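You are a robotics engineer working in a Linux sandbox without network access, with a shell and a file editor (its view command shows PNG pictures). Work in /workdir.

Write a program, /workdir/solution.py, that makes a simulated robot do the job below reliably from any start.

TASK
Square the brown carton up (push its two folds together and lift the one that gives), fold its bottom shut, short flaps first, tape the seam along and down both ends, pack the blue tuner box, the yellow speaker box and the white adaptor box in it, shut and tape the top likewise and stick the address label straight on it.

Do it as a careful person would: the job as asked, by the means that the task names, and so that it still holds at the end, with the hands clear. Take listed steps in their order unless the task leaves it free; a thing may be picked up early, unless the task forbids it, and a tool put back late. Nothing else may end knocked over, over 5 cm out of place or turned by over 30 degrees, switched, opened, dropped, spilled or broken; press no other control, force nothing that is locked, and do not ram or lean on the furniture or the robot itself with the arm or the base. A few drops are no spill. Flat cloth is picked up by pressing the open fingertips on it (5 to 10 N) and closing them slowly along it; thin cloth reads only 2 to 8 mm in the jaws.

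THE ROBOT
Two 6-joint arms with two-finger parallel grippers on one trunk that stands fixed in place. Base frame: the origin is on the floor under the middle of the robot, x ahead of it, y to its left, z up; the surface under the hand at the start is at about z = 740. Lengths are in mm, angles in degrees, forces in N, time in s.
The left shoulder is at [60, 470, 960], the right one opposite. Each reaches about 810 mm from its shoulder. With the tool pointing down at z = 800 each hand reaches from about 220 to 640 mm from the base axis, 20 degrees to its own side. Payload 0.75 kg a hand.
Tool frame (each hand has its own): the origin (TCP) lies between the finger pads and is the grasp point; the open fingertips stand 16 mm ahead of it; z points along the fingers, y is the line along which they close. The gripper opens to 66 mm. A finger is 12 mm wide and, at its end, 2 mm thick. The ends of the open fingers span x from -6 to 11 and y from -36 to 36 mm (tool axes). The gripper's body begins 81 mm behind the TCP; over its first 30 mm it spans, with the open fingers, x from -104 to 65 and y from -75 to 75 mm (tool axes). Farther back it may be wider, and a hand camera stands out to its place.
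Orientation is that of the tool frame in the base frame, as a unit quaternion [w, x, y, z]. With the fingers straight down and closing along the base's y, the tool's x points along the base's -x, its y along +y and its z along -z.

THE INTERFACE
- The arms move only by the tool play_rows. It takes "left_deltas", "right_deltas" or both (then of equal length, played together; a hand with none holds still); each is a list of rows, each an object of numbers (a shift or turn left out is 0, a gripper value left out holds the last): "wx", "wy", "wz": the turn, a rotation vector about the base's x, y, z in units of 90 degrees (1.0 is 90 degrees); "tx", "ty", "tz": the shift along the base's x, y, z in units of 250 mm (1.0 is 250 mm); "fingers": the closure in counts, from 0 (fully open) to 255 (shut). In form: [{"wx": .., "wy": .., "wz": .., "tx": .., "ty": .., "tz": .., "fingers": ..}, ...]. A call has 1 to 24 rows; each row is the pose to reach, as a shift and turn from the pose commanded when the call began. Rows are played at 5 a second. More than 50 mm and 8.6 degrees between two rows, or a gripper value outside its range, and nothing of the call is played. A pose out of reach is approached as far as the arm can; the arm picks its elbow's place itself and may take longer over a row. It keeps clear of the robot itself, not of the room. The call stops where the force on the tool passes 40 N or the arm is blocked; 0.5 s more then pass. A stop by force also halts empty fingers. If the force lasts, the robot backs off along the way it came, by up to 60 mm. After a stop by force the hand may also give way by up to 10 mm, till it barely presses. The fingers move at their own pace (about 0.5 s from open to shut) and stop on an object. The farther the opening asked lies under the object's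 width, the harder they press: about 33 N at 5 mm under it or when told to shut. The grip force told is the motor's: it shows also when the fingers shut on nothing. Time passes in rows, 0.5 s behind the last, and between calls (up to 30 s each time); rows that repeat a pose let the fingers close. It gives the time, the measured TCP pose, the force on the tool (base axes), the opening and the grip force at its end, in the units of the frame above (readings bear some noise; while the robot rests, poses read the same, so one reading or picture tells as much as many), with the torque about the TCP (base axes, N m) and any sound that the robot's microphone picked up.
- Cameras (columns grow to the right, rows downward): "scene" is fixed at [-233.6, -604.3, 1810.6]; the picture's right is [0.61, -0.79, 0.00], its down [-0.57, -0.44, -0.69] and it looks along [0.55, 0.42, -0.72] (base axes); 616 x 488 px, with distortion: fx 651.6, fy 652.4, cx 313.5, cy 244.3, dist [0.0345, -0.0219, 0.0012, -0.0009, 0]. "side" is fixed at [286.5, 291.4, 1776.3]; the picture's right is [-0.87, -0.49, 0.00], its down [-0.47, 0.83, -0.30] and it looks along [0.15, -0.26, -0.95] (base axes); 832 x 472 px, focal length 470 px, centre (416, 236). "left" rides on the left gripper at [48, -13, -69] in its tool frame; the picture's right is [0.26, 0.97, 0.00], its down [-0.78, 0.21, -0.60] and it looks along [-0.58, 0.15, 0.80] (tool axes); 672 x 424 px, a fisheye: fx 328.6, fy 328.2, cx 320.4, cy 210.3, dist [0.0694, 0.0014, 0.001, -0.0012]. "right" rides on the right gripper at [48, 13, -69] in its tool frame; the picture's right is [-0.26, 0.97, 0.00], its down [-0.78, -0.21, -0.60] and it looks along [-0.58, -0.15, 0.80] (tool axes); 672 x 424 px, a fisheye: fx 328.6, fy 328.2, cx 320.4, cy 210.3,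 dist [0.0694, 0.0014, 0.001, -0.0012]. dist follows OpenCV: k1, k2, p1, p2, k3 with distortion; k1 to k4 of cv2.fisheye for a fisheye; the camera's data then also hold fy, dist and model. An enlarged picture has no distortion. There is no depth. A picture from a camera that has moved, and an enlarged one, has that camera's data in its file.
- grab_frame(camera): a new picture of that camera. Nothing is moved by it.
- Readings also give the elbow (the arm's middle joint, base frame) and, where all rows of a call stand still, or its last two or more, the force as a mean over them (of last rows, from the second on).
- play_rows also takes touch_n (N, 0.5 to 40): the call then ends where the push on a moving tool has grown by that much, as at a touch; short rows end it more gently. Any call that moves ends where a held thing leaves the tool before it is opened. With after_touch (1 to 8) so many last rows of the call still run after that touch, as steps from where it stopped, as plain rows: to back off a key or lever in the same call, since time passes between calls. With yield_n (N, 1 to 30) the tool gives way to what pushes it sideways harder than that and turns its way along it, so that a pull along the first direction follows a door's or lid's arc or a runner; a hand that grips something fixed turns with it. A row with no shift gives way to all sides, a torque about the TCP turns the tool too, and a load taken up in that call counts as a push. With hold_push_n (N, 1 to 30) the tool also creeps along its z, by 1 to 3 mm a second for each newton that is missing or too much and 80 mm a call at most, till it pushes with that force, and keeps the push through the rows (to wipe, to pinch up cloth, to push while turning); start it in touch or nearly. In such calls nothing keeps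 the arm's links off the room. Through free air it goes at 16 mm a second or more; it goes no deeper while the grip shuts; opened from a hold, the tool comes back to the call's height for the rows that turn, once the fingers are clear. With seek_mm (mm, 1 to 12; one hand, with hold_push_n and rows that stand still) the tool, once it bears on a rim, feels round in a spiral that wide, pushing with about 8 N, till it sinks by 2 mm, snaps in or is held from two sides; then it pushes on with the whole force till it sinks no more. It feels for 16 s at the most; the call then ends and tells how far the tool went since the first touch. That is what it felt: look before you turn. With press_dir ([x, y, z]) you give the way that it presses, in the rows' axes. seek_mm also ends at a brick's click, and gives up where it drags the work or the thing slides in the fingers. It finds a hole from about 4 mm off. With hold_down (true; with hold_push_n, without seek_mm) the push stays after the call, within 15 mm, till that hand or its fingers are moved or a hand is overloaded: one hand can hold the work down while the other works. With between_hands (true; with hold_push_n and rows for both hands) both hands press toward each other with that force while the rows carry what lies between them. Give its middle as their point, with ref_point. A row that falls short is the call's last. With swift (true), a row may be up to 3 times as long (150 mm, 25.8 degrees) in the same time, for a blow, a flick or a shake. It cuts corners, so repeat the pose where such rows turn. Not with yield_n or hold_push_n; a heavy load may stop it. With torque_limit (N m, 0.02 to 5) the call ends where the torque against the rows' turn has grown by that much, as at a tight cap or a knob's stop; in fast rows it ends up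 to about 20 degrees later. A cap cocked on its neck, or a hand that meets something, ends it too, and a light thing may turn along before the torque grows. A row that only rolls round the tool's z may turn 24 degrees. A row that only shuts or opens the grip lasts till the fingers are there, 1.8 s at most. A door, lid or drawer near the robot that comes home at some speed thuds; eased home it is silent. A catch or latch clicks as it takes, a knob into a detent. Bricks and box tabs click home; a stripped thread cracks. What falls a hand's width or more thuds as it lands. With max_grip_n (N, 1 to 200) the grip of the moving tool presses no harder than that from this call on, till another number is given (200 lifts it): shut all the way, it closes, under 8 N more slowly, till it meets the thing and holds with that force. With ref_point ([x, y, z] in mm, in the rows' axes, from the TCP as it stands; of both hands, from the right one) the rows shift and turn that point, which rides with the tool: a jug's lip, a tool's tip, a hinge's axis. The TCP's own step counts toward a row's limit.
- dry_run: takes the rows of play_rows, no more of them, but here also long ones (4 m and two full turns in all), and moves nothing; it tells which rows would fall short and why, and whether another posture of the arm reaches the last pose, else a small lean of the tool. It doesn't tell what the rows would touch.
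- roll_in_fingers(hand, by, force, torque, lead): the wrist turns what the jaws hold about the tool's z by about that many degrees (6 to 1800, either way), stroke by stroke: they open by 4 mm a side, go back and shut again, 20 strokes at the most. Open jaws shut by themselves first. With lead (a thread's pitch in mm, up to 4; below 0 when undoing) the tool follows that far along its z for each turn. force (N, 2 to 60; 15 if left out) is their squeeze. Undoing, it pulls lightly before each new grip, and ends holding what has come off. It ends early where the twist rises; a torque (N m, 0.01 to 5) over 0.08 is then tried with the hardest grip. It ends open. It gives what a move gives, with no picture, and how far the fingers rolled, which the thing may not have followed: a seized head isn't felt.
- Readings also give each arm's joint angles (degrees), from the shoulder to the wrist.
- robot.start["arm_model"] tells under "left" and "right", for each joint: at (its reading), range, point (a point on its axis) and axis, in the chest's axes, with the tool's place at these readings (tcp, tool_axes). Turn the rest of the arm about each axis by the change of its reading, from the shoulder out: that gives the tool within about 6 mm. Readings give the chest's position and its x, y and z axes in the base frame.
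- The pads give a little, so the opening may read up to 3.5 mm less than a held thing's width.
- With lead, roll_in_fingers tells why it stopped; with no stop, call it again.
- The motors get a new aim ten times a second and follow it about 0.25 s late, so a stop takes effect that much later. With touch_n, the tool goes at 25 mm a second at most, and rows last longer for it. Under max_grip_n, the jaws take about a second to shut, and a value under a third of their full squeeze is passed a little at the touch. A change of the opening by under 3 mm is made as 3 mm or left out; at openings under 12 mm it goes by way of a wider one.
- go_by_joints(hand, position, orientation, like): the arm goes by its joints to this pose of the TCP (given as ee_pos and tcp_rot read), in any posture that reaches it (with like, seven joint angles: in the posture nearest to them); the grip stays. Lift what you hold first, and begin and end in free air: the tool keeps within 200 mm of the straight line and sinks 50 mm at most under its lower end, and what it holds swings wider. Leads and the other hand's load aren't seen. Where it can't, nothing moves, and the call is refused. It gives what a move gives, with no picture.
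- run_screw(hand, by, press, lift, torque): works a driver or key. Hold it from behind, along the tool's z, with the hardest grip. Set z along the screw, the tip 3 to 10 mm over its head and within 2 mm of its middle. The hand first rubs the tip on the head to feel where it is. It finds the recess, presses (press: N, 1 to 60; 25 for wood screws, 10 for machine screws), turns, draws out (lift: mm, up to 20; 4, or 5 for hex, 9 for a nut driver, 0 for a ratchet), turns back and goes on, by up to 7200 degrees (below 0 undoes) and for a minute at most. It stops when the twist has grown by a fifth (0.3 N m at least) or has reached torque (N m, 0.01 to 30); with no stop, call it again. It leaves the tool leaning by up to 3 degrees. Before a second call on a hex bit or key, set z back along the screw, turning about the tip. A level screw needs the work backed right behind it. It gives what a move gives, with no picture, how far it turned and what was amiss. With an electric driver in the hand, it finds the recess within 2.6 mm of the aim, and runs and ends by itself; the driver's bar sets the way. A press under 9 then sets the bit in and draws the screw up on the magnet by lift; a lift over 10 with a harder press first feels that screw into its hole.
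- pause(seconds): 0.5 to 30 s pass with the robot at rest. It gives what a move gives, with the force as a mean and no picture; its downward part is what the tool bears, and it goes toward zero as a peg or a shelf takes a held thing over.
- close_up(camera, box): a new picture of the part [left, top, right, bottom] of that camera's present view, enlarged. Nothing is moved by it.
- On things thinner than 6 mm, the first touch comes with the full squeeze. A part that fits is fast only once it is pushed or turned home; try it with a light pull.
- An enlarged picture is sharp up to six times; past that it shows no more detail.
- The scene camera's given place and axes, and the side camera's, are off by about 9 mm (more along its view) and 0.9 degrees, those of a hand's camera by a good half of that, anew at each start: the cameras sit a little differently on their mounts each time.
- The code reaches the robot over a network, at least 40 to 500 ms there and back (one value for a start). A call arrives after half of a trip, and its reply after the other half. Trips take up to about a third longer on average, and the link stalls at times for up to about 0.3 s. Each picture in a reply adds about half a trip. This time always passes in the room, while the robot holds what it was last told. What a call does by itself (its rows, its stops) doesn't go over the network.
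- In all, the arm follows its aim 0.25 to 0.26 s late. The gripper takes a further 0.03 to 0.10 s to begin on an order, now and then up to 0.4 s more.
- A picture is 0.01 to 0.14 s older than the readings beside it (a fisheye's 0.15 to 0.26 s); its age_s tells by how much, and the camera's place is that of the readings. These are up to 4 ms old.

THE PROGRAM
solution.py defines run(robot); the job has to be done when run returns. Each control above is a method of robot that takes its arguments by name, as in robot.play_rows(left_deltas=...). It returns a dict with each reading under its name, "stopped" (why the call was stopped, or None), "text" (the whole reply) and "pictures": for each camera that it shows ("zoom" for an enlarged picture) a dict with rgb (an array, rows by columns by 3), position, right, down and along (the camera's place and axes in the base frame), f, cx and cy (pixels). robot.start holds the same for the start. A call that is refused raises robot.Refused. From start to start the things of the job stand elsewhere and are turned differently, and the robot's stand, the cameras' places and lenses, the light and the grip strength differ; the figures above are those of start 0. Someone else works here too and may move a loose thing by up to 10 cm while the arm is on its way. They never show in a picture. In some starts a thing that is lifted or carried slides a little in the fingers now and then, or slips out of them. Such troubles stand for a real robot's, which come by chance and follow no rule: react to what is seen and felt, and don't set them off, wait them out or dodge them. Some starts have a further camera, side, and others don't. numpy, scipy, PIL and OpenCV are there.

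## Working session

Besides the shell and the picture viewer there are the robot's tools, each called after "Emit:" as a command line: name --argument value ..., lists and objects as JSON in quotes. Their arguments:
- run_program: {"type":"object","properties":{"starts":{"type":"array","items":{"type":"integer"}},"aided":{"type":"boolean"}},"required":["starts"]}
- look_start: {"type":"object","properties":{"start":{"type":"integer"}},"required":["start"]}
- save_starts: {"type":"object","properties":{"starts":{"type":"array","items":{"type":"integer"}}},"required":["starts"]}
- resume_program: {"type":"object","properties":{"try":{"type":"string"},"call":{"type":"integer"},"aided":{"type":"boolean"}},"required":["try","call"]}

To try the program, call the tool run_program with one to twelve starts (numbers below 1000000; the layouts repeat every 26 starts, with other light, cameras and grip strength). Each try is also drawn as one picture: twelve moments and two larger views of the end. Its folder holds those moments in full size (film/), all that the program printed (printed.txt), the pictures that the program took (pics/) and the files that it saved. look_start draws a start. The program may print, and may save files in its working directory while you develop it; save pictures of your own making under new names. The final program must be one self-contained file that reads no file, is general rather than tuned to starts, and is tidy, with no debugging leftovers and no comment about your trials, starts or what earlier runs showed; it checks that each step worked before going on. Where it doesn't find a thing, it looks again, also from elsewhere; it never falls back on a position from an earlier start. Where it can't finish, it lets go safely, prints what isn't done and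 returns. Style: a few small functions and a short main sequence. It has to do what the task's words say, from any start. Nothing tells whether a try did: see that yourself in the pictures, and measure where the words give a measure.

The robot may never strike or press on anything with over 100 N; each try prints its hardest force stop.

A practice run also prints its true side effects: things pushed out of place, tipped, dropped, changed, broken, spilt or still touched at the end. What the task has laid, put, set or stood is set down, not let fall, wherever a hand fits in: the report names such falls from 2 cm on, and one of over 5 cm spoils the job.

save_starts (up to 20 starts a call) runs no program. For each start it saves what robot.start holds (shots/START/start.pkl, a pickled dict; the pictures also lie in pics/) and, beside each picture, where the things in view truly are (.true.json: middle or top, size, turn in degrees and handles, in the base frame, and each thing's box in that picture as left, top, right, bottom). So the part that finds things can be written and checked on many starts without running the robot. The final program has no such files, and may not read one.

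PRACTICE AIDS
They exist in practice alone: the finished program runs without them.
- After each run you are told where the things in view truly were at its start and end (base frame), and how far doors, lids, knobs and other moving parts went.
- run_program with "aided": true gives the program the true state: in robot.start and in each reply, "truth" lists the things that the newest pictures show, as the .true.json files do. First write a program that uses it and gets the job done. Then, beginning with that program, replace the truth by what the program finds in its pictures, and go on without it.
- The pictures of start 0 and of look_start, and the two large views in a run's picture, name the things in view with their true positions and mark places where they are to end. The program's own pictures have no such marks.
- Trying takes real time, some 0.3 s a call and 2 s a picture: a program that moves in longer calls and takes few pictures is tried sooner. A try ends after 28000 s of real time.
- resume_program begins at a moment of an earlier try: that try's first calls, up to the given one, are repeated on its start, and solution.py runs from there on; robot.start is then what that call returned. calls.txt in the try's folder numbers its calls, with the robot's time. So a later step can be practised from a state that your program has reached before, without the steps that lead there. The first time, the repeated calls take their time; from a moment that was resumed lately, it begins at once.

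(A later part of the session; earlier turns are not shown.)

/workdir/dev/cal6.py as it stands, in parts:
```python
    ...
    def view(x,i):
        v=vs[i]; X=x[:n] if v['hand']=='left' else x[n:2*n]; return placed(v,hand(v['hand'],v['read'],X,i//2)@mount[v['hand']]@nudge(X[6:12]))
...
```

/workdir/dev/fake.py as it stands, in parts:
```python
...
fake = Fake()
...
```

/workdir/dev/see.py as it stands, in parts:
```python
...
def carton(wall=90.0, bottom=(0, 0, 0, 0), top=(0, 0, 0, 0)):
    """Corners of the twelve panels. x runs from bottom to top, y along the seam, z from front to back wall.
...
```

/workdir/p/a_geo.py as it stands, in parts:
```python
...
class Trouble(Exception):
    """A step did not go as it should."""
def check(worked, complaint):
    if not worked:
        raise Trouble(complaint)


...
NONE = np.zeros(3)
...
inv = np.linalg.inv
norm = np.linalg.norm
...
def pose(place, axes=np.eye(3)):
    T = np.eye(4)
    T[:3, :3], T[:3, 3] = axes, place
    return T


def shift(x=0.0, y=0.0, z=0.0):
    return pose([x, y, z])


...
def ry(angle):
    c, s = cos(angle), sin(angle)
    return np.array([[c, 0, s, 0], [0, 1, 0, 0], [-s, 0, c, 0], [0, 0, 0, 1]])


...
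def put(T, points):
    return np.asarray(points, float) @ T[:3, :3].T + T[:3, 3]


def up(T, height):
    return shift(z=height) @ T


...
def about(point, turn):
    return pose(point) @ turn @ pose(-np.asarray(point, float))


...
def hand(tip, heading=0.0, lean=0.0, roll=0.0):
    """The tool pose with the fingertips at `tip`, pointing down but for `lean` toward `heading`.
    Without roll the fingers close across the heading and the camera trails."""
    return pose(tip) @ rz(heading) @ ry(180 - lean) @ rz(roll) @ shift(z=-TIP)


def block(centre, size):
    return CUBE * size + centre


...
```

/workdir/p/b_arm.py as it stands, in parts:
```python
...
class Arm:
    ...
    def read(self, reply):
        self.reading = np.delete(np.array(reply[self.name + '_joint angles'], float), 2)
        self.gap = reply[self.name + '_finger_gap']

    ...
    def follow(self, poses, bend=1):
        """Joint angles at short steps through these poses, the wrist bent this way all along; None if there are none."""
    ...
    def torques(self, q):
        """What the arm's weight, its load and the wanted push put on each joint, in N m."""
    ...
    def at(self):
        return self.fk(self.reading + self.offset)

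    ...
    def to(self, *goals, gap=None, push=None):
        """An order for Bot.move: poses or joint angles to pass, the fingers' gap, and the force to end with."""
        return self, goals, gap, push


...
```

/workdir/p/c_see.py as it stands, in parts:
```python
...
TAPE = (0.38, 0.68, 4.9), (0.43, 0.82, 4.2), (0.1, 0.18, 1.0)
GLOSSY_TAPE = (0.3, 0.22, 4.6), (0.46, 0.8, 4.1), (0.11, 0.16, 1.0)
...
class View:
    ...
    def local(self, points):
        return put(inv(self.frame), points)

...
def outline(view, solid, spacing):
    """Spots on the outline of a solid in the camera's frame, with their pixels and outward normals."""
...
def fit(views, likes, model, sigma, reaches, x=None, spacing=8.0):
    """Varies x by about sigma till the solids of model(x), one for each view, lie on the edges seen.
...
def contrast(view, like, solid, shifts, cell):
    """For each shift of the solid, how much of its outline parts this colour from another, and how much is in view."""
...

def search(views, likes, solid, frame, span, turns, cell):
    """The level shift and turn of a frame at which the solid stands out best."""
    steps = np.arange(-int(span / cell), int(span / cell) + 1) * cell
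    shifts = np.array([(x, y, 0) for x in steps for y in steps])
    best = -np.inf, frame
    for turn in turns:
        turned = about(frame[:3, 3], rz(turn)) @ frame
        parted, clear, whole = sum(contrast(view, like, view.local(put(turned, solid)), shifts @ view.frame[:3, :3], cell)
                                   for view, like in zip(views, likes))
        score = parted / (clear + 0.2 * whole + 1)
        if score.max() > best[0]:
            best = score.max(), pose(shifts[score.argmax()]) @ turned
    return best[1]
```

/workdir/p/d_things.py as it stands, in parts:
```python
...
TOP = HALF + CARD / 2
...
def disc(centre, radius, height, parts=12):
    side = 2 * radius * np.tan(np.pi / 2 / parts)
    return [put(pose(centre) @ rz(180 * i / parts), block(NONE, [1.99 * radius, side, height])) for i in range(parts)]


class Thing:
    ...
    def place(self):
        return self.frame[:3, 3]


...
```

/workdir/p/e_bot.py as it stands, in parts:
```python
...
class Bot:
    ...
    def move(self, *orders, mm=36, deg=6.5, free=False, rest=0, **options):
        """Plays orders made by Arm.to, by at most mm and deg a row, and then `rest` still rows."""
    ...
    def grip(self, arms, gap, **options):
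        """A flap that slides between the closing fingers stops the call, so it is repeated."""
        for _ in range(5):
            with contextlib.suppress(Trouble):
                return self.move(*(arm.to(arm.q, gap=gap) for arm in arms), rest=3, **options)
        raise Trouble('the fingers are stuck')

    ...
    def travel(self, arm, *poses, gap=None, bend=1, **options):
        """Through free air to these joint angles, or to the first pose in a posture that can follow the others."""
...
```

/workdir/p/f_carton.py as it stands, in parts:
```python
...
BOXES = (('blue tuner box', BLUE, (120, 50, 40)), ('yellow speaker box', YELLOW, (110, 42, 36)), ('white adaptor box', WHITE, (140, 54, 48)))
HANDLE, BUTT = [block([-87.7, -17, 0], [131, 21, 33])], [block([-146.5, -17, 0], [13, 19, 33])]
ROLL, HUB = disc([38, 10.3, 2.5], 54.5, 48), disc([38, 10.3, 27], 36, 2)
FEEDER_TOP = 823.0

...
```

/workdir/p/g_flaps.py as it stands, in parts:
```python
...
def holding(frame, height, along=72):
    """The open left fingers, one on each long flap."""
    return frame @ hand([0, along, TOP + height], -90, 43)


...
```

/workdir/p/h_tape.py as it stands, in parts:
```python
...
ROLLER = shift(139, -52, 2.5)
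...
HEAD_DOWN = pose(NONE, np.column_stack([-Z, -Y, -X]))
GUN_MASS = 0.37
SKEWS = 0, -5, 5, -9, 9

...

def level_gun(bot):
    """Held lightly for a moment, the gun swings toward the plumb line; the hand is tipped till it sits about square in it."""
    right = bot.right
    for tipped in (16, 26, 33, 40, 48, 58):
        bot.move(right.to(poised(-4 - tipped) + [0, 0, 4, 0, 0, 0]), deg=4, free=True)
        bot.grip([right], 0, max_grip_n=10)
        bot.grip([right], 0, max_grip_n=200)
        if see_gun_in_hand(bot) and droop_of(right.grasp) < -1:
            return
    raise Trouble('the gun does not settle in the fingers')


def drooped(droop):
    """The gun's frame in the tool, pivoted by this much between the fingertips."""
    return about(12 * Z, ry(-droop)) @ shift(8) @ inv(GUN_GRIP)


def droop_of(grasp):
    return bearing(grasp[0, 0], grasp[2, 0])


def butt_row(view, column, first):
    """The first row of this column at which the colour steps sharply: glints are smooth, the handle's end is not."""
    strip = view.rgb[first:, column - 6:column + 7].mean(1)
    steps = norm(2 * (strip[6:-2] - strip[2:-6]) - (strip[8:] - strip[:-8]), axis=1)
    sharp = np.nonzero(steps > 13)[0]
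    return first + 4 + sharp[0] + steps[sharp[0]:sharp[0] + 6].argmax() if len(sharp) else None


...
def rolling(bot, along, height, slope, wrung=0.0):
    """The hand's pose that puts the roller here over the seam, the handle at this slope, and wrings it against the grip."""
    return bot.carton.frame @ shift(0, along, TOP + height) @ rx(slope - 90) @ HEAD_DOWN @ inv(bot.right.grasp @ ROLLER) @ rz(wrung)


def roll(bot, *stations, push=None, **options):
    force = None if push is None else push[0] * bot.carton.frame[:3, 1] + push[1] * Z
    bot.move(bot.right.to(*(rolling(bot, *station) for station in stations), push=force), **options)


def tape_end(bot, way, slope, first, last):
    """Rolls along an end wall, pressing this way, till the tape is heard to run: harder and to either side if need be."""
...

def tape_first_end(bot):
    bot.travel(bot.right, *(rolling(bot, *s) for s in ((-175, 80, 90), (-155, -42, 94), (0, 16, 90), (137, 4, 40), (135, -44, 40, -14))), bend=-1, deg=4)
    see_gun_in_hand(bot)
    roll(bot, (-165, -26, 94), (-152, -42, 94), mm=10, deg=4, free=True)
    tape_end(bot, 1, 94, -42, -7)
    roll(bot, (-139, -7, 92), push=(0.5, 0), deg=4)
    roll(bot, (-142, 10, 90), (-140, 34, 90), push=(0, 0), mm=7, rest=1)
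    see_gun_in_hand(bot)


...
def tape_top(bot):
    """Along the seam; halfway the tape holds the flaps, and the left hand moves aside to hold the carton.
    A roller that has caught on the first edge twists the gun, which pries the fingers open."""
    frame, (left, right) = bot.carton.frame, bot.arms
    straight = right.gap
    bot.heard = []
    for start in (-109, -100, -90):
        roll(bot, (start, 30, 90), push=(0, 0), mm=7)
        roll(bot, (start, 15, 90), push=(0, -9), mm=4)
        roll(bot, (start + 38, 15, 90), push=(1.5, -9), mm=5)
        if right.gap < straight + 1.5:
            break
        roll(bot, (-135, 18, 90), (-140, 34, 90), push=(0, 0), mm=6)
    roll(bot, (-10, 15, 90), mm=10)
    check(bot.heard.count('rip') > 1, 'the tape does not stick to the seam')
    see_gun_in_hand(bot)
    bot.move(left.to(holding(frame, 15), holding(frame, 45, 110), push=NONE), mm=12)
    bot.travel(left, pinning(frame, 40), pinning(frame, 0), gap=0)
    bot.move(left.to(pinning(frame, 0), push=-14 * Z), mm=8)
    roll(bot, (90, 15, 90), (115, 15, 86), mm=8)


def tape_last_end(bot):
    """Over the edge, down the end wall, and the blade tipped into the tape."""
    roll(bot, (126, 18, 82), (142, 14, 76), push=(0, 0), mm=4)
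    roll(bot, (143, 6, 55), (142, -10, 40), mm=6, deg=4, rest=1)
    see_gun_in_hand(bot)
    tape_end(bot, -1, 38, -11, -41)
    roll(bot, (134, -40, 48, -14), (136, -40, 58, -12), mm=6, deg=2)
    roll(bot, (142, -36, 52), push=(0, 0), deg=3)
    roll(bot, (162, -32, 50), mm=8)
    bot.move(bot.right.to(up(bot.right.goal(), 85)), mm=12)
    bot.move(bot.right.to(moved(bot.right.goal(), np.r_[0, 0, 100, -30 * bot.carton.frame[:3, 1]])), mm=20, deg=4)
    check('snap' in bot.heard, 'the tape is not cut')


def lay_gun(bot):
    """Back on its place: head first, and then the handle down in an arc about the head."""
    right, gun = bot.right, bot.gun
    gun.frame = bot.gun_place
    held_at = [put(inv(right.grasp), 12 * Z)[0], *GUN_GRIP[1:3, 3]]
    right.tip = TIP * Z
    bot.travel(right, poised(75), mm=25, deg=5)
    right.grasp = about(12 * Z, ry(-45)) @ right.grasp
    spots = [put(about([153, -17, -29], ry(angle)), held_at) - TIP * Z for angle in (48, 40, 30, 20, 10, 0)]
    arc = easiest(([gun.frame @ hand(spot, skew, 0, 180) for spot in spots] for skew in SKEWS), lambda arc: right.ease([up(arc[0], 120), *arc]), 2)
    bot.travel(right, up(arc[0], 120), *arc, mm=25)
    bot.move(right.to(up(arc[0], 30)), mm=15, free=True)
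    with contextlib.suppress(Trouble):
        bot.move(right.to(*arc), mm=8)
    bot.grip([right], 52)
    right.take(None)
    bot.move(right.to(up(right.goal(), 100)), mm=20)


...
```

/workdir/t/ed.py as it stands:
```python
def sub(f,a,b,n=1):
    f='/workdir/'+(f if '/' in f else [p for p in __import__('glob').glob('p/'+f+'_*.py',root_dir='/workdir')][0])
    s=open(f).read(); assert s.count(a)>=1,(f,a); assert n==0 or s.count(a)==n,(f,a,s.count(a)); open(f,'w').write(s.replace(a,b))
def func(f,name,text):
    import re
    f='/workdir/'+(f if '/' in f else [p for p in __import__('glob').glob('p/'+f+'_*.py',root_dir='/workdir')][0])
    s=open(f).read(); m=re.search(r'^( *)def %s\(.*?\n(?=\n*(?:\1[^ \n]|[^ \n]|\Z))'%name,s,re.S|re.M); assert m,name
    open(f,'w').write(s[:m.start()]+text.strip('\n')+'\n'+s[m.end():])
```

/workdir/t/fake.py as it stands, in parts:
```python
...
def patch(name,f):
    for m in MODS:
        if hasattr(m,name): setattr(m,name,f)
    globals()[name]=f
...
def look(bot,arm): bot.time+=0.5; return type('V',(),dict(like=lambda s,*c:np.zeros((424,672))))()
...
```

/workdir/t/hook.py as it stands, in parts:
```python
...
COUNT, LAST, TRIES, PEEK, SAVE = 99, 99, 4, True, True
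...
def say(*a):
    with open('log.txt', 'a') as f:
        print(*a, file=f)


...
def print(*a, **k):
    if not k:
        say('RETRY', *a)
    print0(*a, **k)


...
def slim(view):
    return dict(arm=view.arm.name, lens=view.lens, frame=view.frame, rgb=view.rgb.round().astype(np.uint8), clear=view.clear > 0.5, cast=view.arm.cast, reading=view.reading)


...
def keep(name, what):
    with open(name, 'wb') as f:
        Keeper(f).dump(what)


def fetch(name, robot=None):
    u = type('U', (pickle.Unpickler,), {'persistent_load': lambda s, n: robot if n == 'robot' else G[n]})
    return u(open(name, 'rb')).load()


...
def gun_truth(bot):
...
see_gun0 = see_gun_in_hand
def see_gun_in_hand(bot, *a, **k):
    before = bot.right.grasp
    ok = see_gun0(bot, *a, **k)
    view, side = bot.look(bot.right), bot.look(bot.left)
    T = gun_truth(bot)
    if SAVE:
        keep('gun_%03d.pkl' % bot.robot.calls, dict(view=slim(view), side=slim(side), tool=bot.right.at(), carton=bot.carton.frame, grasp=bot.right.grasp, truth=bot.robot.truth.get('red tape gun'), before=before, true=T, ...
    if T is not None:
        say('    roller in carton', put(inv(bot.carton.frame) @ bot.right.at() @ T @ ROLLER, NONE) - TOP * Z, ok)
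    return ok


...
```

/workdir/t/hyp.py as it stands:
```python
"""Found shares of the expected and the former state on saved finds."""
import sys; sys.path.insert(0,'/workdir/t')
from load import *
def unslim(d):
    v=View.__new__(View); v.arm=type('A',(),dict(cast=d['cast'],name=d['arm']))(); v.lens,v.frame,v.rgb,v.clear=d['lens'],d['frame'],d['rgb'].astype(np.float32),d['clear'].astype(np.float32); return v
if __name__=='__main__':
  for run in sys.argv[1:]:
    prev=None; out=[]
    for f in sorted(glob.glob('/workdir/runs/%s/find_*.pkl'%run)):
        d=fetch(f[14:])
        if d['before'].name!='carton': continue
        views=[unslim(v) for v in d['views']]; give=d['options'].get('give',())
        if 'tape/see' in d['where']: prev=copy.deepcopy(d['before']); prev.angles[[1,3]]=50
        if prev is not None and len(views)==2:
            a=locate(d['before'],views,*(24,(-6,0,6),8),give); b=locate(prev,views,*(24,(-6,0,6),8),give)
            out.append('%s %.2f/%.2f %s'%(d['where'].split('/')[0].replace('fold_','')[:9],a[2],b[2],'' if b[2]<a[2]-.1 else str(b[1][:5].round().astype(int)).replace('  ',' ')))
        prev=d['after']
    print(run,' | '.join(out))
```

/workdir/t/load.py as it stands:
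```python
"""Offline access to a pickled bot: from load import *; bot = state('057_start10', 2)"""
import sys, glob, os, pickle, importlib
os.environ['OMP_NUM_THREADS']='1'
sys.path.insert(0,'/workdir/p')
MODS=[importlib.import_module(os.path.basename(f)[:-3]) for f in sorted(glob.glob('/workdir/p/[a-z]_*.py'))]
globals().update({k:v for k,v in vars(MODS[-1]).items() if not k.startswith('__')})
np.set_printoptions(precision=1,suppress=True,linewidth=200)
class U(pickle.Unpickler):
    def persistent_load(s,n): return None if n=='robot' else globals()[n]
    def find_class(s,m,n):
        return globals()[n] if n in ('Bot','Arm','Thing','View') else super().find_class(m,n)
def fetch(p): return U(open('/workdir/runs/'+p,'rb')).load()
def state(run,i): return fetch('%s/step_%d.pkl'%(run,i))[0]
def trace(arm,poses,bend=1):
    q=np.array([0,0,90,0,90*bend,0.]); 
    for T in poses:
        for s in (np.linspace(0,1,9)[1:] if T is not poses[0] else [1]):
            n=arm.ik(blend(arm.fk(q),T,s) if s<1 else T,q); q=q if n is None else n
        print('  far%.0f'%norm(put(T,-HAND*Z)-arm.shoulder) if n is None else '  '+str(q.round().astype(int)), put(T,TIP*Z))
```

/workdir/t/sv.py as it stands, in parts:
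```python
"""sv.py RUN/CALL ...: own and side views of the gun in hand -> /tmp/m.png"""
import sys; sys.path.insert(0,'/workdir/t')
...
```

```bash
cd /workdir && cat t/fake.py; cat t/ed.py; cat t/build.py; cat t/x2.py
```

```text
"""Offline reach and clearance check on the 26 layouts: rows are followed exactly, finds give what is expected. fake.py [-v] [layouts]"""
import sys, pickle, os, traceback, time, glob, importlib
os.environ['OMP_NUM_THREADS']='1'
sys.path.insert(0,'/workdir/p')
names=[os.path.basename(f)[:-3] for f in sorted(glob.glob('/workdir/p/[a-z]_*.py'))]
MODS=[importlib.import_module(n) for n in names]
globals().update({k:v for k,v in vars(MODS[-1]).items() if not k.startswith('__')})
from multiprocessing import Pool
np.set_printoptions(precision=0,suppress=True,linewidth=200)
def patch(name,f):
    for m in MODS:
        if hasattr(m,name): setattr(m,name,f)
    globals()[name]=f
LAY=pickle.load(open('/workdir/dev/layouts.pkl','rb')); START=pickle.load(open('/workdir/shots/7/start.pkl','rb'))
VERBOSE='-v' in sys.argv
class Fake:
    class Refused(Exception): pass
    start=START
def check0(ok,c):
    if not ok and ('reach' in c or 'free way' in c): raise Trouble(c)
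patch('attempt',lambda f,*a,**k:f(*a)); Bot.withdraw=lambda *a:None; patch('check',check0); patch('reconcile',lambda *a:None)
def where():
    return '/'.join(f.name for f in traceback.extract_stack() if '/p/' in f.filename and f.name not in ('move','call','run','<genexpr>','<listcomp>','attempt','changing'))
def fake_call(bot,control,arms,**kw):
    bot.heard+=['rip','rip']; bot.calls+=1; bot.time+=0.9+0.2*len(kw.get(arms[0].name+'_deltas',[0]*8))
    for a in arms:
        a.reading=a.q-a.offset
        rows=kw.get(a.name+'_deltas',[{}])
        if 'fingers' in rows[-1]: a.gap=max(1.5,OPEN*(1-rows[-1]['fingers']/255))
        if a.holds: a.gap=30
    for a in arms:
        path=np.array(a.__dict__.pop('lastpath',[a.q])); balls=np.array([a.balls(q) for q in path]); P=balls[...,:3].reshape(-1,3); R=balls[...,3].ravel()
        out={}
        for n,t in bot.things.items():
            if t is not a.holds and n!='carton': out[n]=(distance(P,t.solid())-R).min()
        big=np.tile(np.arange(balls.shape[1])>=6,len(path))
        if 'carton' in bot.things: out['carton']=(distance(P[big],bot.carton.solid())-R[big]).min()
        out['table']=(P[big,2]-R[big]).min()-740; out['body']=(distance(P,ROOM[1:])-R).min()
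        o=bot.other(a).balls(bot.other(a).q); out['arm']=(norm(balls[-1,:,None,:3]-o[:,:3],axis=2)-o[:,3]-balls[-1,:,3:]).min()
        out['card']=(distance(P,np.array([block([720,0,850],[120,1200,220])]))-R).min()
        mom=max(abs(sum(a.torques(q)[:2])[1]) for q in path); q5=np.abs(path[:,4]).min()
        w=where(); bot.notes.append((w,a.name,out,mom,q5))
        if VERBOSE: print('#%d t%.0f %s n%d %s q %s mom %.1f q5 %.0f'%(bot.calls,bot.time,w,len(path),a.name[0],a.q,mom,q5),{k:round(v) for k,v in out.items() if v<10})
Bot.call=fake_call
rows0=Arm.rows
def rows(a,path,pushes,gap):
    a.lastpath=path; return rows0(a,path,pushes,gap)
Arm.rows=rows
Arm.check_command=lambda a:None
def look(bot,arm): bot.time+=0.5; return type('V',(),dict(like=lambda s,*c:np.zeros((424,672))))()
Bot.look=look
def see_gun0(bot):
    bot.right.grasp=drooped(-5); bot.right.tip=put(bot.right.grasp,ROLLER[:3,3]); return True
patch('see_gun_in_hand',see_gun0)
def true_frame(bot,thing):
    L=bot.layout; lab=L['address label']; F=level(*lab['centre'],lab['yaw']+90)
    if thing.name=='label': return F
    if thing.name=='tape gun':
        g=L.get('red tape gun'); return level(*g['centre'],g['yaw']) if g else F@shift(-81,-127,-46)
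    if thing.name=='order board':
        g=L.get('order board')
        if g: return level(*g['centre'][:2],748,g['yaw'])
        g=L['yellow speaker box']; return level(*g['centre'][:2],748,g['yaw'])
    g=L[thing.name]; return level(*g['centre'],g['yaw'])
def find(bot,thing,arms,views=None,offsets=VANTAGES,*a,**k):
    if views is None: bot.look_at(arms,thing.place(),offsets[0])
    if thing.name!='carton' and thing.name not in bot.things: thing.frame=true_frame(bot,thing)
    bot.things[thing.name]=thing
    return [None]
Bot.find=find
def survey0(bot):
    c=bot.layout.get('brown carton',{'centre':[450,0,742],'yaw':-90})
    bot.carton=Thing('carton',[BROWN],carton_shape,level(*c['centre'][:2],TABLE+7,c['yaw']+90)@shift(0,-85,0)@LYING,[2,0,0,0,0,0])
    for q in SURVEY: bot.move(*(arm.to(q) for arm in bot.arms), free=True)
    bot.things['carton']=bot.carton; take_stock(bot,[])
pf=press_folds
def press0(bot,F,force):
    return pf(bot,F,force) or True
patch('press_folds',press0)
posture0=Arm.follow
def posture(a,poses,bend=1):
    q=posture0(a,poses,bend)
    if q is None and 'vantage' not in where(): a.failed=poses,bend
    return q
Arm.follow=posture
def why(bot):
    out=''
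    for a in bot.arms:
        if not hasattr(a,'failed'): continue
        poses,bend=a.failed; q=np.array([0,0,90,0,90*bend,0.]); out+='\n   '+a.name[0]
        for T in poses:
            n=a.ik(T,q); out+=' far%.0f'%norm(put(T,-HAND*Z)-a.shoulder) if n is None else ' '+str(n.round().astype(int)).replace('  ',' ').replace('  ',' ')
            q=q if n is None else n
    return out
def one(k):
    bot=Bot(Fake()); bot.layout=LAY[k]; bot.calls=0; bot.time=0; bot.notes=[]; msg=''; t0=time.time()
    for a in bot.arms: a.offset=np.random.RandomState(k+a.side+1).randn(6)*[.7,.7,.7,1.5,1.5,1.5]; a.give_in()
    for step in STEPS:
        [a.__dict__.pop('failed',0) for a in bot.arms]
        try: (survey0 if step is survey else step)(bot)
        except Trouble as e:
            msg+=' FAIL %s: %s;'%('/'.join('%s:%d'%(f.name,f.lineno) for f in traceback.extract_tb(e.__traceback__) if '/p/' in f.filename),e)
            if '-w' in sys.argv: msg+=why(bot)
            break
    return k,'%2d lane %s w%.0f calls %d t %.0f cpu %.0f'%(k,bot.lane[1,3].round(),bot.lane_width,bot.calls,bot.time,time.time()-t0)+msg,bot.notes
if __name__=='__main__':
    ks=[int(a) for a in sys.argv[1:] if a.isdigit()] or range(26); worst={}
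    for k,s,notes in (map if VERBOSE else Pool(2).imap)(one,ks):
        print(s)
        for w,h,out,mom,q5 in notes:
            for n,v in list(out.items())+[('moment',(11.3-mom)*10),('q5',q5-10)]:
                if v<0: worst.setdefault((w,h,n),{}); worst[w,h,n][k]=min(worst[w,h,n].get(k,0),v)
    if '-q' not in sys.argv:
        for key,d in worst.items(): k=min(d,key=d.get); print('%-60s %s %-20s worst %.0f (%d) in %d'%(key[0][-60:],key[1][0],key[2],d[k],k,len(d)))
def sub(f,a,b,n=1):
    f='/workdir/'+(f if '/' in f else [p for p in __import__('glob').glob('p/'+f+'_*.py',root_dir='/workdir')][0])
    s=open(f).read(); assert s.count(a)>=1,(f,a); assert n==0 or s.count(a)==n,(f,a,s.count(a)); open(f,'w').write(s.replace(a,b))
def func(f,name,text):
    import re
    f='/workdir/'+(f if '/' in f else [p for p in __import__('glob').glob('p/'+f+'_*.py',root_dir='/workdir')][0])
    s=open(f).read(); m=re.search(r'^( *)def %s\(.*?\n(?=\n*(?:\1[^ \n]|[^ \n]|\Z))'%name,s,re.S|re.M); assert m,name
    open(f,'w').write(s[:m.start()]+text.strip('\n')+'\n'+s[m.end():])
#!/usr/bin/env python3
"""build.py [dev] [NAME=VALUE ...] -> /workdir/solution.py (with dev: plus t/hook.py and these settings)"""
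import sys, glob, re
text=''
for f in sorted(glob.glob('/workdir/p/[a-z]_*.py')):
    text+=re.sub(r'^from [a-z]_\w+ import \*\n','',open(f).read(),flags=re.M)
args=sys.argv[1:]
if args and args[0]=='dev':
    text+='\n\n'+open('/workdir/t/hook.py').read()+'\n'+'\n'.join(args[1:])+'\n'
open('/workdir/solution.py','w').write(text)
print(len(text.splitlines()),'lines')
roll0 = roll
def roll(bot, *a, **k):
    roll0(bot, *a, **k)
    view = bot.look(bot.right)
    T = gun_truth(bot)
    if T is not None:
        say('    roller in carton', put(inv(bot.carton.frame) @ bot.right.at() @ T @ ROLLER, NONE) - TOP * Z, 'axis', (inv(bot.carton.frame) @ bot.right.at() @ T)[:3, 2] * 57.3, 'wanted', a[-1])
        keep('gun_%03d.pkl' % bot.robot.calls, dict(view=slim(view), before=bot.right.grasp, true=T, mount=bot.right.mount, gap=bot.right.gap, where=where()))
```

```bash
cd /workdir && cp -r p p_bak_0745 && cat > t/side.py <<'E'
"""side.py RUN [draw]: the left-camera gun estimator on saved views (first view = empty)."""
import sys; sys.path.insert(0,'/workdir/t')
from hyp import *
import time
HEAD = np.array(ROLL + disc(ROLLER[:3, 3], 12.5, 48, 4) + [block([105, -36, 2.5], [70, 20, 47])])
def estimate(view, empty, tool):
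    like = view.like(TAPE, GLOSSY_TAPE) * np.clip(norm(view.rgb - empty.rgb, axis=2) / 25, 0, 1)
    slides, best = np.mgrid[-16:45:4.0, 0:1, -12:13:4].reshape(3, -1).T, (-1, None)
    for droop in range(-32, 53, 4):
        frame = inv(view.frame) @ tool @ drooped(droop)
        parted, clear, whole = contrast(view, like, put(frame, HEAD), slides @ frame[:3, :3].T, 4)
        score = parted / (clear + 0.2 * whole + 1)
        if score.max() > best[0]:
            best = score.max(), drooped(droop) @ pose(slides[score.argmax()])
    def grasp(x): return best[1] @ shift(x[0], 0, x[1]) @ about([40,0,0], ry(x[2]))
    x, found = fit([view], [like], lambda x: [view.local(put(tool @ grasp(x), HEAD))], (5, 5, 3), (8, 5, 3), spacing=3)
    return grasp(x), found, best[0], like
if __name__=='__main__':
    run=sys.argv[1]; fs=sorted(glob.glob('/workdir/runs/%s/gun_*.pkl'%run)); ims=[]
    empty=unslim(fetch(fs[0][14:])['side'])
    for f in fs[1:4]:
        d=fetch(f[14:]); v=unslim(d['side']); v.clear=empty.clear; t=time.time()
        g,found,sc,like=estimate(v,empty,d['tool'])
        R=lambda g: put(inv(d['carton'])@d['tool']@g@ROLLER,NONE)-TOP*Z
        print(f[-7:-4],'droop %.1f true %.1f'%(droop_of(g),droop_of(d['true'])),'tcp',inv(g)[:3,3],'roller',R(g),'true',R(d['true']),'own',R(d['grasp']),'found %.2f %.2f t%.1f'%(found,sc,time.time()-t))
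        im=v.rgb.astype(np.uint8).copy(); _,px,_=outline(v,v.local(put(d['tool']@g,HEAD)),3)
        im=cv2.resize(im,None,fx=2,fy=2); lk=cv2.resize(np.repeat((like*255).astype(np.uint8)[...,None],3,2),None,fx=2,fy=2)
        for p in px: cv2.circle(im,(int(2*p[0]+1),int(2*p[1]+1)),1,(0,255,0),-1)
        ims.append(np.vstack([im[330:,400:760],lk[330:,400:760]]))
    cv2.imwrite('/tmp/m.png',np.hstack(ims)[...,::-1])
E
python3 t/side.py 069_start31
```

```text
193 droop -13.5 true -13.3 tcp [-57.1 -17.    1.9] roller [  -3.7 -175.1   77.1] true [ -15.8 -180.3   78.8] own [   1.9 -174.9   78.6] found 0.65 0.55 t0.3
203 droop -13.7 true -13.7 tcp [-60.3 -17.    4.2] roller [  -4.5 -139.9   28.7] true [ -17.  -146.7   27.3] own [  -0.4 -139.7   33.3] found 0.62 0.50 t0.3
210 droop -13.0 true -13.6 tcp [-64.8 -17.    2.7] roller [-4.1 -8.1  9.7] true [-14.9 -11.6  13.2] own [-0.9 -7.9 19. ] found 0.61 0.47 t0.3
```

View /tmp/m.png

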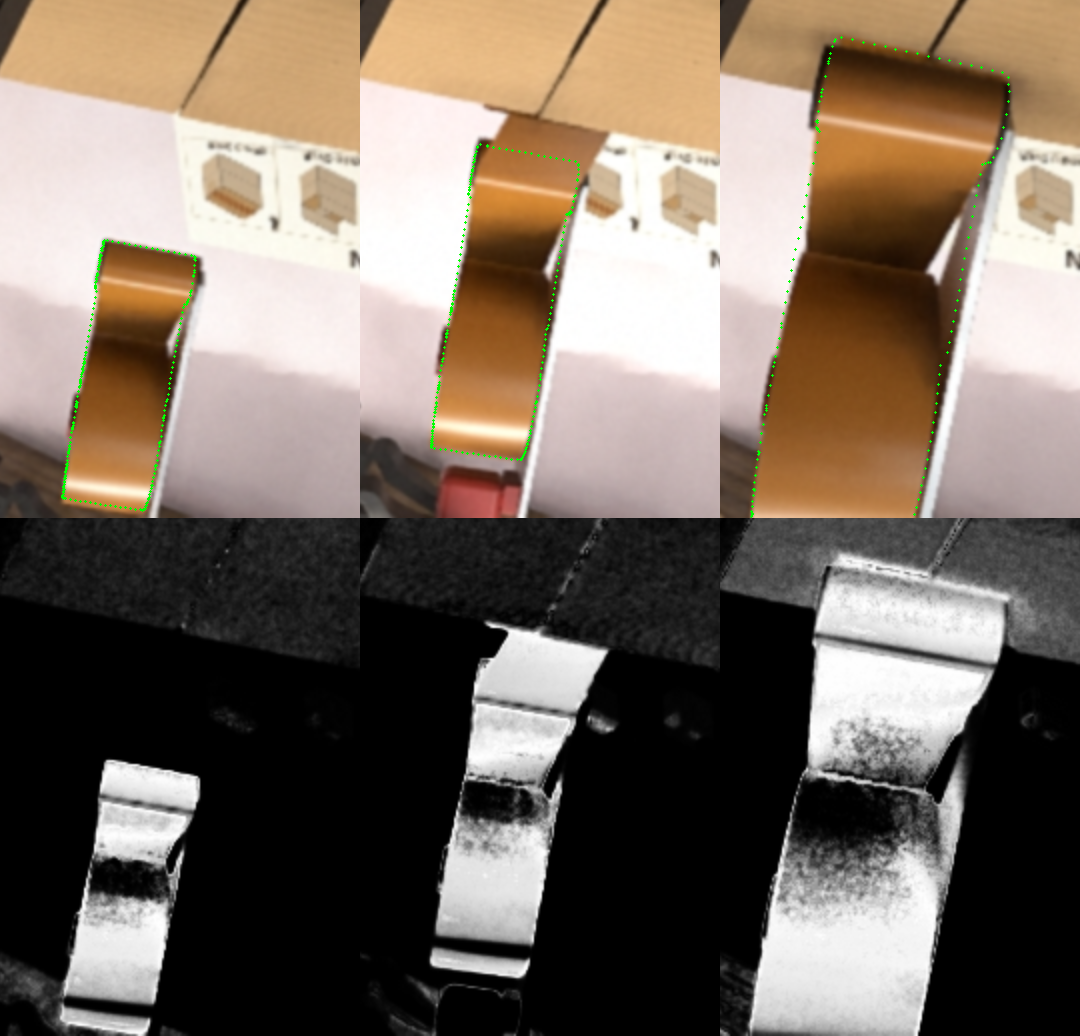

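```bash
cd /workdir && cat > /tmp/e.py <<'E'
import sys; sys.path.insert(0,'/workdir/t')
from ed import *
func('h','butt_row','')
func('h','level_gun','''
def level_gun(bot, backdrop):
    """Held ever more lightly, the gun swings toward the plumb line, till it sits about square in the tipped hand."""
    right = bot.right
    upright = rolling(bot, -190, 35, 90)
    for tipped, force in (25, 24), (25, 18), (25, 13), (30, 10), (40, 10), (50, 8):
        bot.travel(right, upright @ about(PIVOT, ry(tipped)), bend=-1, deg=4)
        bot.grip([right], 0, max_grip_n=force)
        bot.grip([right], 0, max_grip_n=200)
        if see_gun_in_hand(bot, backdrop) and droop_of(right.grasp) < -1:
            return
    raise Trouble('the gun does not settle in the fingers')
''')
func('h','see_gun_in_hand','''
def note_grasp(arm, grasp):
    arm.grasp, arm.tip = grasp, put(grasp, ROLLER[:3, 3])


def see_gun_in_hand(bot, backdrop):
    """The gun slides and pivots between the fingertips. The camera of the hand on the flaps sees it edge-on,
    as what has the tape's colour and is not in the backdrop. Tells whether it was seen."""
    left, right = bot.arms
    check(right.holds, 'the gun has slipped out')
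    view = bot.look(left)
    view.clear, tool = left.past_fingers, inv(view.frame) @ right.at()
    like = view.like(TAPE, GLOSSY_TAPE) * np.clip(norm(view.rgb - backdrop.rgb, axis=2) / 25, 0, 1)
    slides, grasps = np.mgrid[-16:45:4.0, 0:1, -12:13:4].reshape(3, -1).T, [drooped(droop) for droop in range(-32, 53, 4)]
    scores = np.array([standing_out([view], [like], [put(tool @ grasp, HEAD)], [slides @ (tool @ grasp)[:3, :3].T], 4) for grasp in grasps])
    droop, slide = np.unravel_index(scores.argmax(), scores.shape)

    def refined(x):
        return grasps[droop] @ pose(slides[slide] + [x[0], 0, x[1]]) @ ry(x[2])
    x, found = fit([view], [like], lambda x: [put(tool @ refined(x), HEAD)], (5, 5, 3), (8, 5, 3), spacing=3)
    if found > 0.4:
        note_grasp(right, refined(x))
    return found > 0.4


def feel_gun_in_hand(bot):
    """While the roller bears on the carton, the hand's height tells how far the gun has slid."""
    right = bot.right
    gun = right.at() @ right.grasp
    note_grasp(right, inv(right.at()) @ up(gun, bot.carton.place()[2] + TOP + 13 - (gun @ ROLLER)[2, 3]))
''')
sub('h',"GUN_MASS = 0.37\n","HEAD = np.array(ROLL + disc(ROLLER[:3, 3], 12.5, 48, 4) + [block([105, -36, 2.5], [70, 20, 47])])\nPIVOT = 12 * Z\nGUN_MASS = 0.37\n")
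sub('h','about(12 * Z, ry(-droop))','about(PIVOT, ry(-droop))')
func('h','tape_first_end','''
def tape_first_end(bot, backdrop):
    bot.travel(bot.right, *(rolling(bot, *s) for s in ((-175, 40, 90), (-155, -42, 94), (0, 16, 90), (137, 4, 40), (135, -44, 40, -14))), bend=-1, deg=4)
    check(see_gun_in_hand(bot, backdrop), 'the gun is not to be seen in the hand')
    roll(bot, (-165, -26, 94), (-152, -42, 94), mm=10, deg=4, free=True)
    tape_end(bot, 1, 94, -42, -7)
    roll(bot, (-139, -7, 92), push=(0.5, 0), deg=4)
    roll(bot, (-142, 10, 90), (-140, 34, 90), push=(0, 0), mm=7, rest=2)
    see_gun_in_hand(bot, backdrop)
''')
sub('h',"""    see_gun_in_hand(bot)
    bot.move(left.to(holding(frame, 15)""","""    bot.move(left.to(holding(frame, 15)""")
sub('h',"    roll(bot, (90, 15, 90), (115, 15, 86), mm=8)\n","    roll(bot, (90, 15, 90), mm=8)\n    feel_gun_in_hand(bot)\n    roll(bot, (115, 15, 86), mm=8)\n")
sub('h',"""deg=4, rest=1)
    see_gun_in_hand(bot)
    tape_end(bot, -1""","""deg=4, rest=1)
    tape_end(bot, -1""")
sub('h',"        level_gun(bot)\n        tape_first_end(bot)\n","        backdrop = bot.look(left)\n        level_gun(bot, backdrop)\n        tape_first_end(bot, backdrop)\n")
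sub('h',"put(inv(right.grasp), 12 * Z)[0]","put(inv(right.grasp), PIVOT)[0]")
sub('h',"right.grasp = about(12 * Z, ry(-45)) @ right.grasp","right.grasp = about(PIVOT, ry(droop_of(right.grasp) - 45)) @ right.grasp")
sub('f',"HANDLE, BUTT = [block([-87.7, -17, 0], [131, 21, 33])], [block([-146.5, -17, 0], [13, 19, 33])]\nROLL, HUB = disc([38, 10.3, 2.5], 54.5, 48), disc([38, 10.3, 27], 36, 2)\n","HANDLE, ROLL = [block([-87.7, -17, 0], [131, 21, 33])], disc([38, 10.3, 2.5], 54.5, 48)\n")
sub('c','''def search(views, likes, solid, frame, span, turns, cell):''','''def standing_out(views, likes, solids, shifts, cell):
    parted, clear, whole = sum(contrast(*each, cell) for each in zip(views, likes, solids, shifts))
    return parted / (clear + 0.2 * whole + 1)


def search(views, likes, solid, frame, span, turns, cell):''')
sub('c','''        parted, clear, whole = sum(contrast(view, like, view.local(put(turned, solid)), shifts @ view.frame[:3, :3], cell)
                                   for view, like in zip(views, likes))
        score = parted / (clear + 0.2 * whole + 1)
''','''        score = standing_out(views, likes, [view.local(put(turned, solid)) for view in views], [shifts @ view.frame[:3, :3] for view in views], cell)
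''')
# dev tools
sub('t/fake.py','''def see_gun0(bot):
    bot.right.grasp=drooped(-5); bot.right.tip=put(bot.right.grasp,ROLLER[:3,3]); return True
''','''def see_gun0(bot,b):
    note_grasp(bot.right,drooped(float(os.environ.get('DROOP',-7)))@shift(float(os.environ.get('SLIDE',0)))); return True
patch('feel_gun_in_hand',lambda b:None)
''')
sub('t/hook.py','''    view, side = bot.look(bot.right), bot.look(bot.left)
    T = gun_truth(bot)
    if SAVE:
        keep('gun_%03d.pkl' % bot.robot.calls, dict(view=slim(view), side''','''    side, view = bot.look(bot.left), bot.look(bot.right)
    T = gun_truth(bot)
    if SAVE:
        keep('gun_%03d.pkl' % bot.robot.calls, dict(backdrop=slim(a[0]), view=slim(view), side''')
sub('t/hook.py','''- TOP * Z, ok)
    return ok
''','''- TOP * Z, ok, '%.2f' % FOUND[0], 'est droop %.1f tcp' % droop_of(bot.right.grasp), inv(bot.right.grasp)[:3, 3])
    return ok


fit0, FOUND = fit, [0]
def fit(*a, **k):
    r = fit0(*a, **k)
    FOUND[0] = r[1]
    return r


feel0 = feel_gun_in_hand
def feel_gun_in_hand(bot):
    before = bot.right.tip
    feel0(bot)
    say('FELT', bot.right.tip - before)
''')
E
python3 /tmp/e.py && python3 - <<'E'
import sys; sys.path.insert(0,'/workdir/t')
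from load import *
bot=state('068_start31',6); bot.right.grasp=drooped(0)
U=rolling(bot,-190,35,90)
for t in (0,25,50):
    T=U@about(PIVOT,ry(t)); p=bot.right.follow([T],-1); print(t,T[:3,2].round(2),T[:3,3], None if p is None else (p[0], sum(bot.right.torques(p[0])[:2])[1]))
E
sed -n '/^def level_gun/,/^def rolling/p' p/h_tape.py | head -40
```

```text
0 [ 0.5  0.8 -0. ] [ 595.3 -148.5 1156.9] (array([ 19.8,  20.4,  81.9, -74.4, -38.9,  70.3]), np.float64(8.561496125232363))
25 [ 0.5  0.8 -0.4] [ 595.9 -147.5 1162. ] (array([  21.3,   22.8,   60.9, -133.4,  -46.8,  127.2]), np.float64(8.804327545538419))
50 [ 0.3  0.5 -0.8] [ 597.7 -144.9 1166.1] None
def level_gun(bot, backdrop):
    """Held ever more lightly, the gun swings toward the plumb line, till it sits about square in the tipped hand."""
    right = bot.right
    upright = rolling(bot, -190, 35, 90)
    for tipped, force in (25, 24), (25, 18), (25, 13), (30, 10), (40, 10), (50, 8):
        bot.travel(right, upright @ about(PIVOT, ry(tipped)), bend=-1, deg=4)
        bot.grip([right], 0, max_grip_n=force)
        bot.grip([right], 0, max_grip_n=200)
        if see_gun_in_hand(bot, backdrop) and droop_of(right.grasp) < -1:
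            return
    raise Trouble('the gun does not settle in the fingers')


def drooped(droop):
    """The gun's frame in the tool, pivoted by this much between the fingertips."""
    return about(PIVOT, ry(-droop)) @ shift(8) @ inv(GUN_GRIP)


def droop_of(grasp):
    return bearing(grasp[0, 0], grasp[2, 0])





def note_grasp(arm, grasp):
    arm.grasp, arm.tip = grasp, put(grasp, ROLLER[:3, 3])


def see_gun_in_hand(bot, backdrop):
    """The gun slides and pivots between the fingertips. The camera of the hand on the flaps sees it edge-on,
    as what has the tape's colour and is not in the backdrop. Tells whether it was seen."""
    left, right = bot.arms
    check(right.holds, 'the gun has slipped out')
    view = bot.look(left)
    view.clear, tool = left.past_fingers, inv(view.frame) @ right.at()
    like = view.like(TAPE, GLOSSY_TAPE) * np.clip(norm(view.rgb - backdrop.rgb, axis=2) / 25, 0, 1)
    slides, grasps = np.mgrid[-16:45:4.0, 0:1, -12:13:4].reshape(3, -1).T, [drooped(droop) for droop in range(-32, 53, 4)]
    scores = np.array([standing_out([view], [like], [put(tool @ grasp, HEAD)], [slides @ (tool @ grasp)[:3, :3].T], 4) for grasp in grasps])
    droop, slide = np.unravel_index(scores.argmax(), scores.shape)
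```

```bash
cd /workdir && python3 - <<'E'
import sys,re; sys.path.insert(0,'/workdir/t')
from ed import *
sub('h','about(PIVOT, ry(tipped))','about(PIVOT, ry(-tipped))')
s=open('p/h_tape.py').read(); open('p/h_tape.py','w').write(re.sub(r'\n{4,}','\n\n\n',s))
from load import *
for run,i in (('068_start31',6),('068_start27',13)):
  bot=state(run,i); bot.right.grasp=drooped(0); bot.right.load=.37
  U=rolling(bot,-190,35,90)
  for t in (0,25,50):
    T=U@about(PIVOT,ry(-t)); p=bot.right.follow([T],-1); print(t,T[:3,2].round(2),T[:3,3], None if p is None else (p[0], sum(bot.right.torques(p[0])[:2])[1]))
E
(DROOP=-25 SLIDE=25 python3 t/fake.py | grep -E "FAIL|tape|gun" | cut -c1-170)
```

```text
0 [ 0.5  0.8 -0. ] [ 595.3 -148.5 1156.9] (array([ 19.8,  20.4,  81.9, -74.4, -38.9,  70.3]), np.float64(10.785331980160057))
25 [0.5 0.8 0.4] [ 595.9 -147.5 1151.8] (array([ 21.3,  28.9,  86. , -37.4, -60.7,  37.4]), np.float64(11.264363958994394))
50 [0.3 0.5 0.8] [ 597.7 -144.9 1147.7] (array([ 24.9,  43.8,  74.1, -20.1, -83. ,  28.2]), np.float64(12.165921968686208))
0 [ 0.6  0.8 -0. ] [ 593.7 -149.2 1072.4] (array([ 20.2,  25.1,  91.5, -58.1, -43.4,  49.4]), np.float64(10.919860498790555))
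25 [0.5 0.8 0.4] [ 594.3 -148.3 1067.3] (array([ 21.6,  36.7,  90.6, -32.9, -70.2,  28.4]), np.float64(11.477070236995425))
50 [0.4 0.5 0.8] [ 596.1 -145.7 1063.2] None
tape/run_tape/take_gun                                       r tape gun             worst -5 (22) in 23
tape/run_tape/take_gun/grip                                  r tape gun             worst -18 (22) in 26
tape/run_tape/take_gun                                       r feeder               worst -17 (13) in 19
tape/run_tape/take_gun                                       r table                worst -16 (3) in 26
tape/run_tape/take_gun                                       r body                 worst -29 (0) in 26
tape/run_tape/take_gun/bend_over/travel                      r body                 worst -13 (0) in 26
tape/run_tape/take_gun/bend_over                             r q5                   worst -10 (16) in 26
tape/run_tape/tape_first_end/tape_end/roll                   r carton               worst -41 (19) in 26
tape/run_tape/tape_first_end/roll                            r carton               worst -24 (6) in 26
tape/run_tape/tape_top/roll                                  r carton               worst -9 (8) in 26
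tape/run_tape/tape_last_end/roll                             r carton               worst -40 (19) in 26
tape/run_tape/tape_last_end/tape_end/roll                    r carton               worst -22 (8) in 26
tape/run_tape/tape_last_end                                  r carton               worst -3 (19) in 26
tape/run_tape/lay_gun/travel/bend_over                       r q5                   worst -10 (13) in 26
tape/run_tape/lay_gun                                        r feeder               worst -17 (21) in 16
tape/run_tape/lay_gun                                        r table                worst -148 (1) in 26
tape/run_tape/lay_gun/grip                                   r feeder               worst -2 (2) in 16
tape/run_tape/lay_gun/grip                                   r table                worst -148 (1) in 26
tape/run_tape/lay_gun                                        r tape gun             worst -4 (21) in 26
tape/run_tape/level_gun/travel                               r card                 worst -34 (0) in 26
tape/run_tape/level_gun/travel                               r moment               worst -10 (10) in 25
tape/run_tape/level_gun/grip                                 r card                 worst -34 (0) in 26
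tape/run_tape/level_gun/grip                                 r moment               worst -10 (10) in 25
tape/run_tape/tape_first_end/travel                          r card                 worst -0 (2) in 26
tape/run_tape/tape_first_end/roll                            r moment               worst -10 (10) in 25
tape/run_tape/tape_first_end/tape_end/roll                   r moment               worst -9 (10) in 25
tape/run_tape/lay_gun/travel                                 r card                 worst -65 (5) in 18
tape/run_tape/lay_gun                                        r card                 worst -65 (5) in 15
tape/run_tape/tape_last_end                                  r moment               worst -15 (10) in 7
tape/run_tape/tape_first_end/travel                          r moment               worst -7 (10) in 7
tape/run_tape/tape_last_end/tape_end/roll                    r moment               worst -12 (10) in 6
tape/run_tape/tape_last_end/roll                             r moment               worst -12 (10) in 6
tape/run_tape/lay_gun/travel/bend_over/travel                r moment               worst -14 (10) in 6
tape/run_tape/take_gun                                       r card                 worst -25 (5) in 4
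tape/run_tape/tape_top/roll                                  r moment               worst -4 (10) in 2
```

```bash
cd /workdir && python3 - <<'E'
import sys,re; sys.path.insert(0,'/workdir/t')
from ed import *
sub('h','upright = rolling(bot, -190, 35, 90)','upright = pose(-50 * bot.carton.frame[:3, 0]) @ rolling(bot, -140, 55, 90)')
sub('h','(25, 24), (25, 18), (25, 13), (30, 10), (40, 10), (50, 8):','(25, 24), (25, 18), (25, 13), (30, 10), (36, 8):')
E
(python3 t/fake.py | grep -E "FAIL|moment|level_gun" | cut -c1-170)
```

```text
pack/pack_box                                                l moment               worst -2 (24) in 9
pack/pack_box/release_box/grip                               l moment               worst -2 (24) in 9
pack/pack_box/take_box                                       l moment               worst -3 (4) in 2
tape/run_tape/tape_first_end/roll                            r moment               worst -6 (10) in 4
tape/run_tape/tape_last_end/tape_end/roll                    r moment               worst -10 (10) in 4
tape/run_tape/tape_last_end/roll                             r moment               worst -10 (10) in 4
tape/run_tape/tape_last_end                                  r moment               worst -11 (10) in 4
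tape/run_tape/tape_first_end/tape_end/roll                   r moment               worst -5 (10) in 3
tape/run_tape/lay_gun/travel/bend_over/travel                r moment               worst -9 (10) in 3
tape/run_tape/tape_first_end/travel                          r moment               worst -4 (10) in 2
tape/run_tape/tape_top/roll                                  r moment               worst -1 (10) in 1
```

```bash
cd /workdir && sed -i "s/print('%-60s %s %-20s worst %.0f (%d) in %d'%(key\[0\]\[-60:\],key\[1\]\[0\],key\[2\],d\[k\],k,len(d)))/print('%-60s %s %-20s worst %.0f (%d) in %s'%(key[0][-60:],key[1][0],key[2],d[k],k,len(d) if len(d)>5 else {a:round(b) for a,b in d.items()}))/" t/fake.py && python3 t/fake.py > /tmp/f.txt; grep -E "lane" /tmp/f.txt | awk '{printf "%s:%s/%s ", $1,$3,$4}'; echo; grep -E "last_end .*moment" /tmp/f.txt | cut -c1-150; python3 t/build.py dev TRIES=3
```

```text
0:-98.0/w460 1:40.0/w460 2:45.0/w443 3:-42.0/w455 4:-45.0/w490 5:-94.0/w483 6:45.0/w444 7:-33.0/w482 8:61.0/w454 9:58.0/w431 10:117.0/w476 11:51.0/w482 12:2.0/w457 13:-25.0/w504 14:1.0/w482 15:-108.0/w465 16:-83.0/w480 17:-118.0/w443 18:47.0/w458 19:105.0/w474 20:52.0/w484 21:-52.0/w452 22:-38.0/w456 23:4.0/w466 24:-10.0/w460 25:-10.0/w460 
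tape/run_tape/tape_last_end                                  r moment               worst -11 (10) in {8: 0, 9: -2, 10: -11, 19: -8}
1922 lines
```

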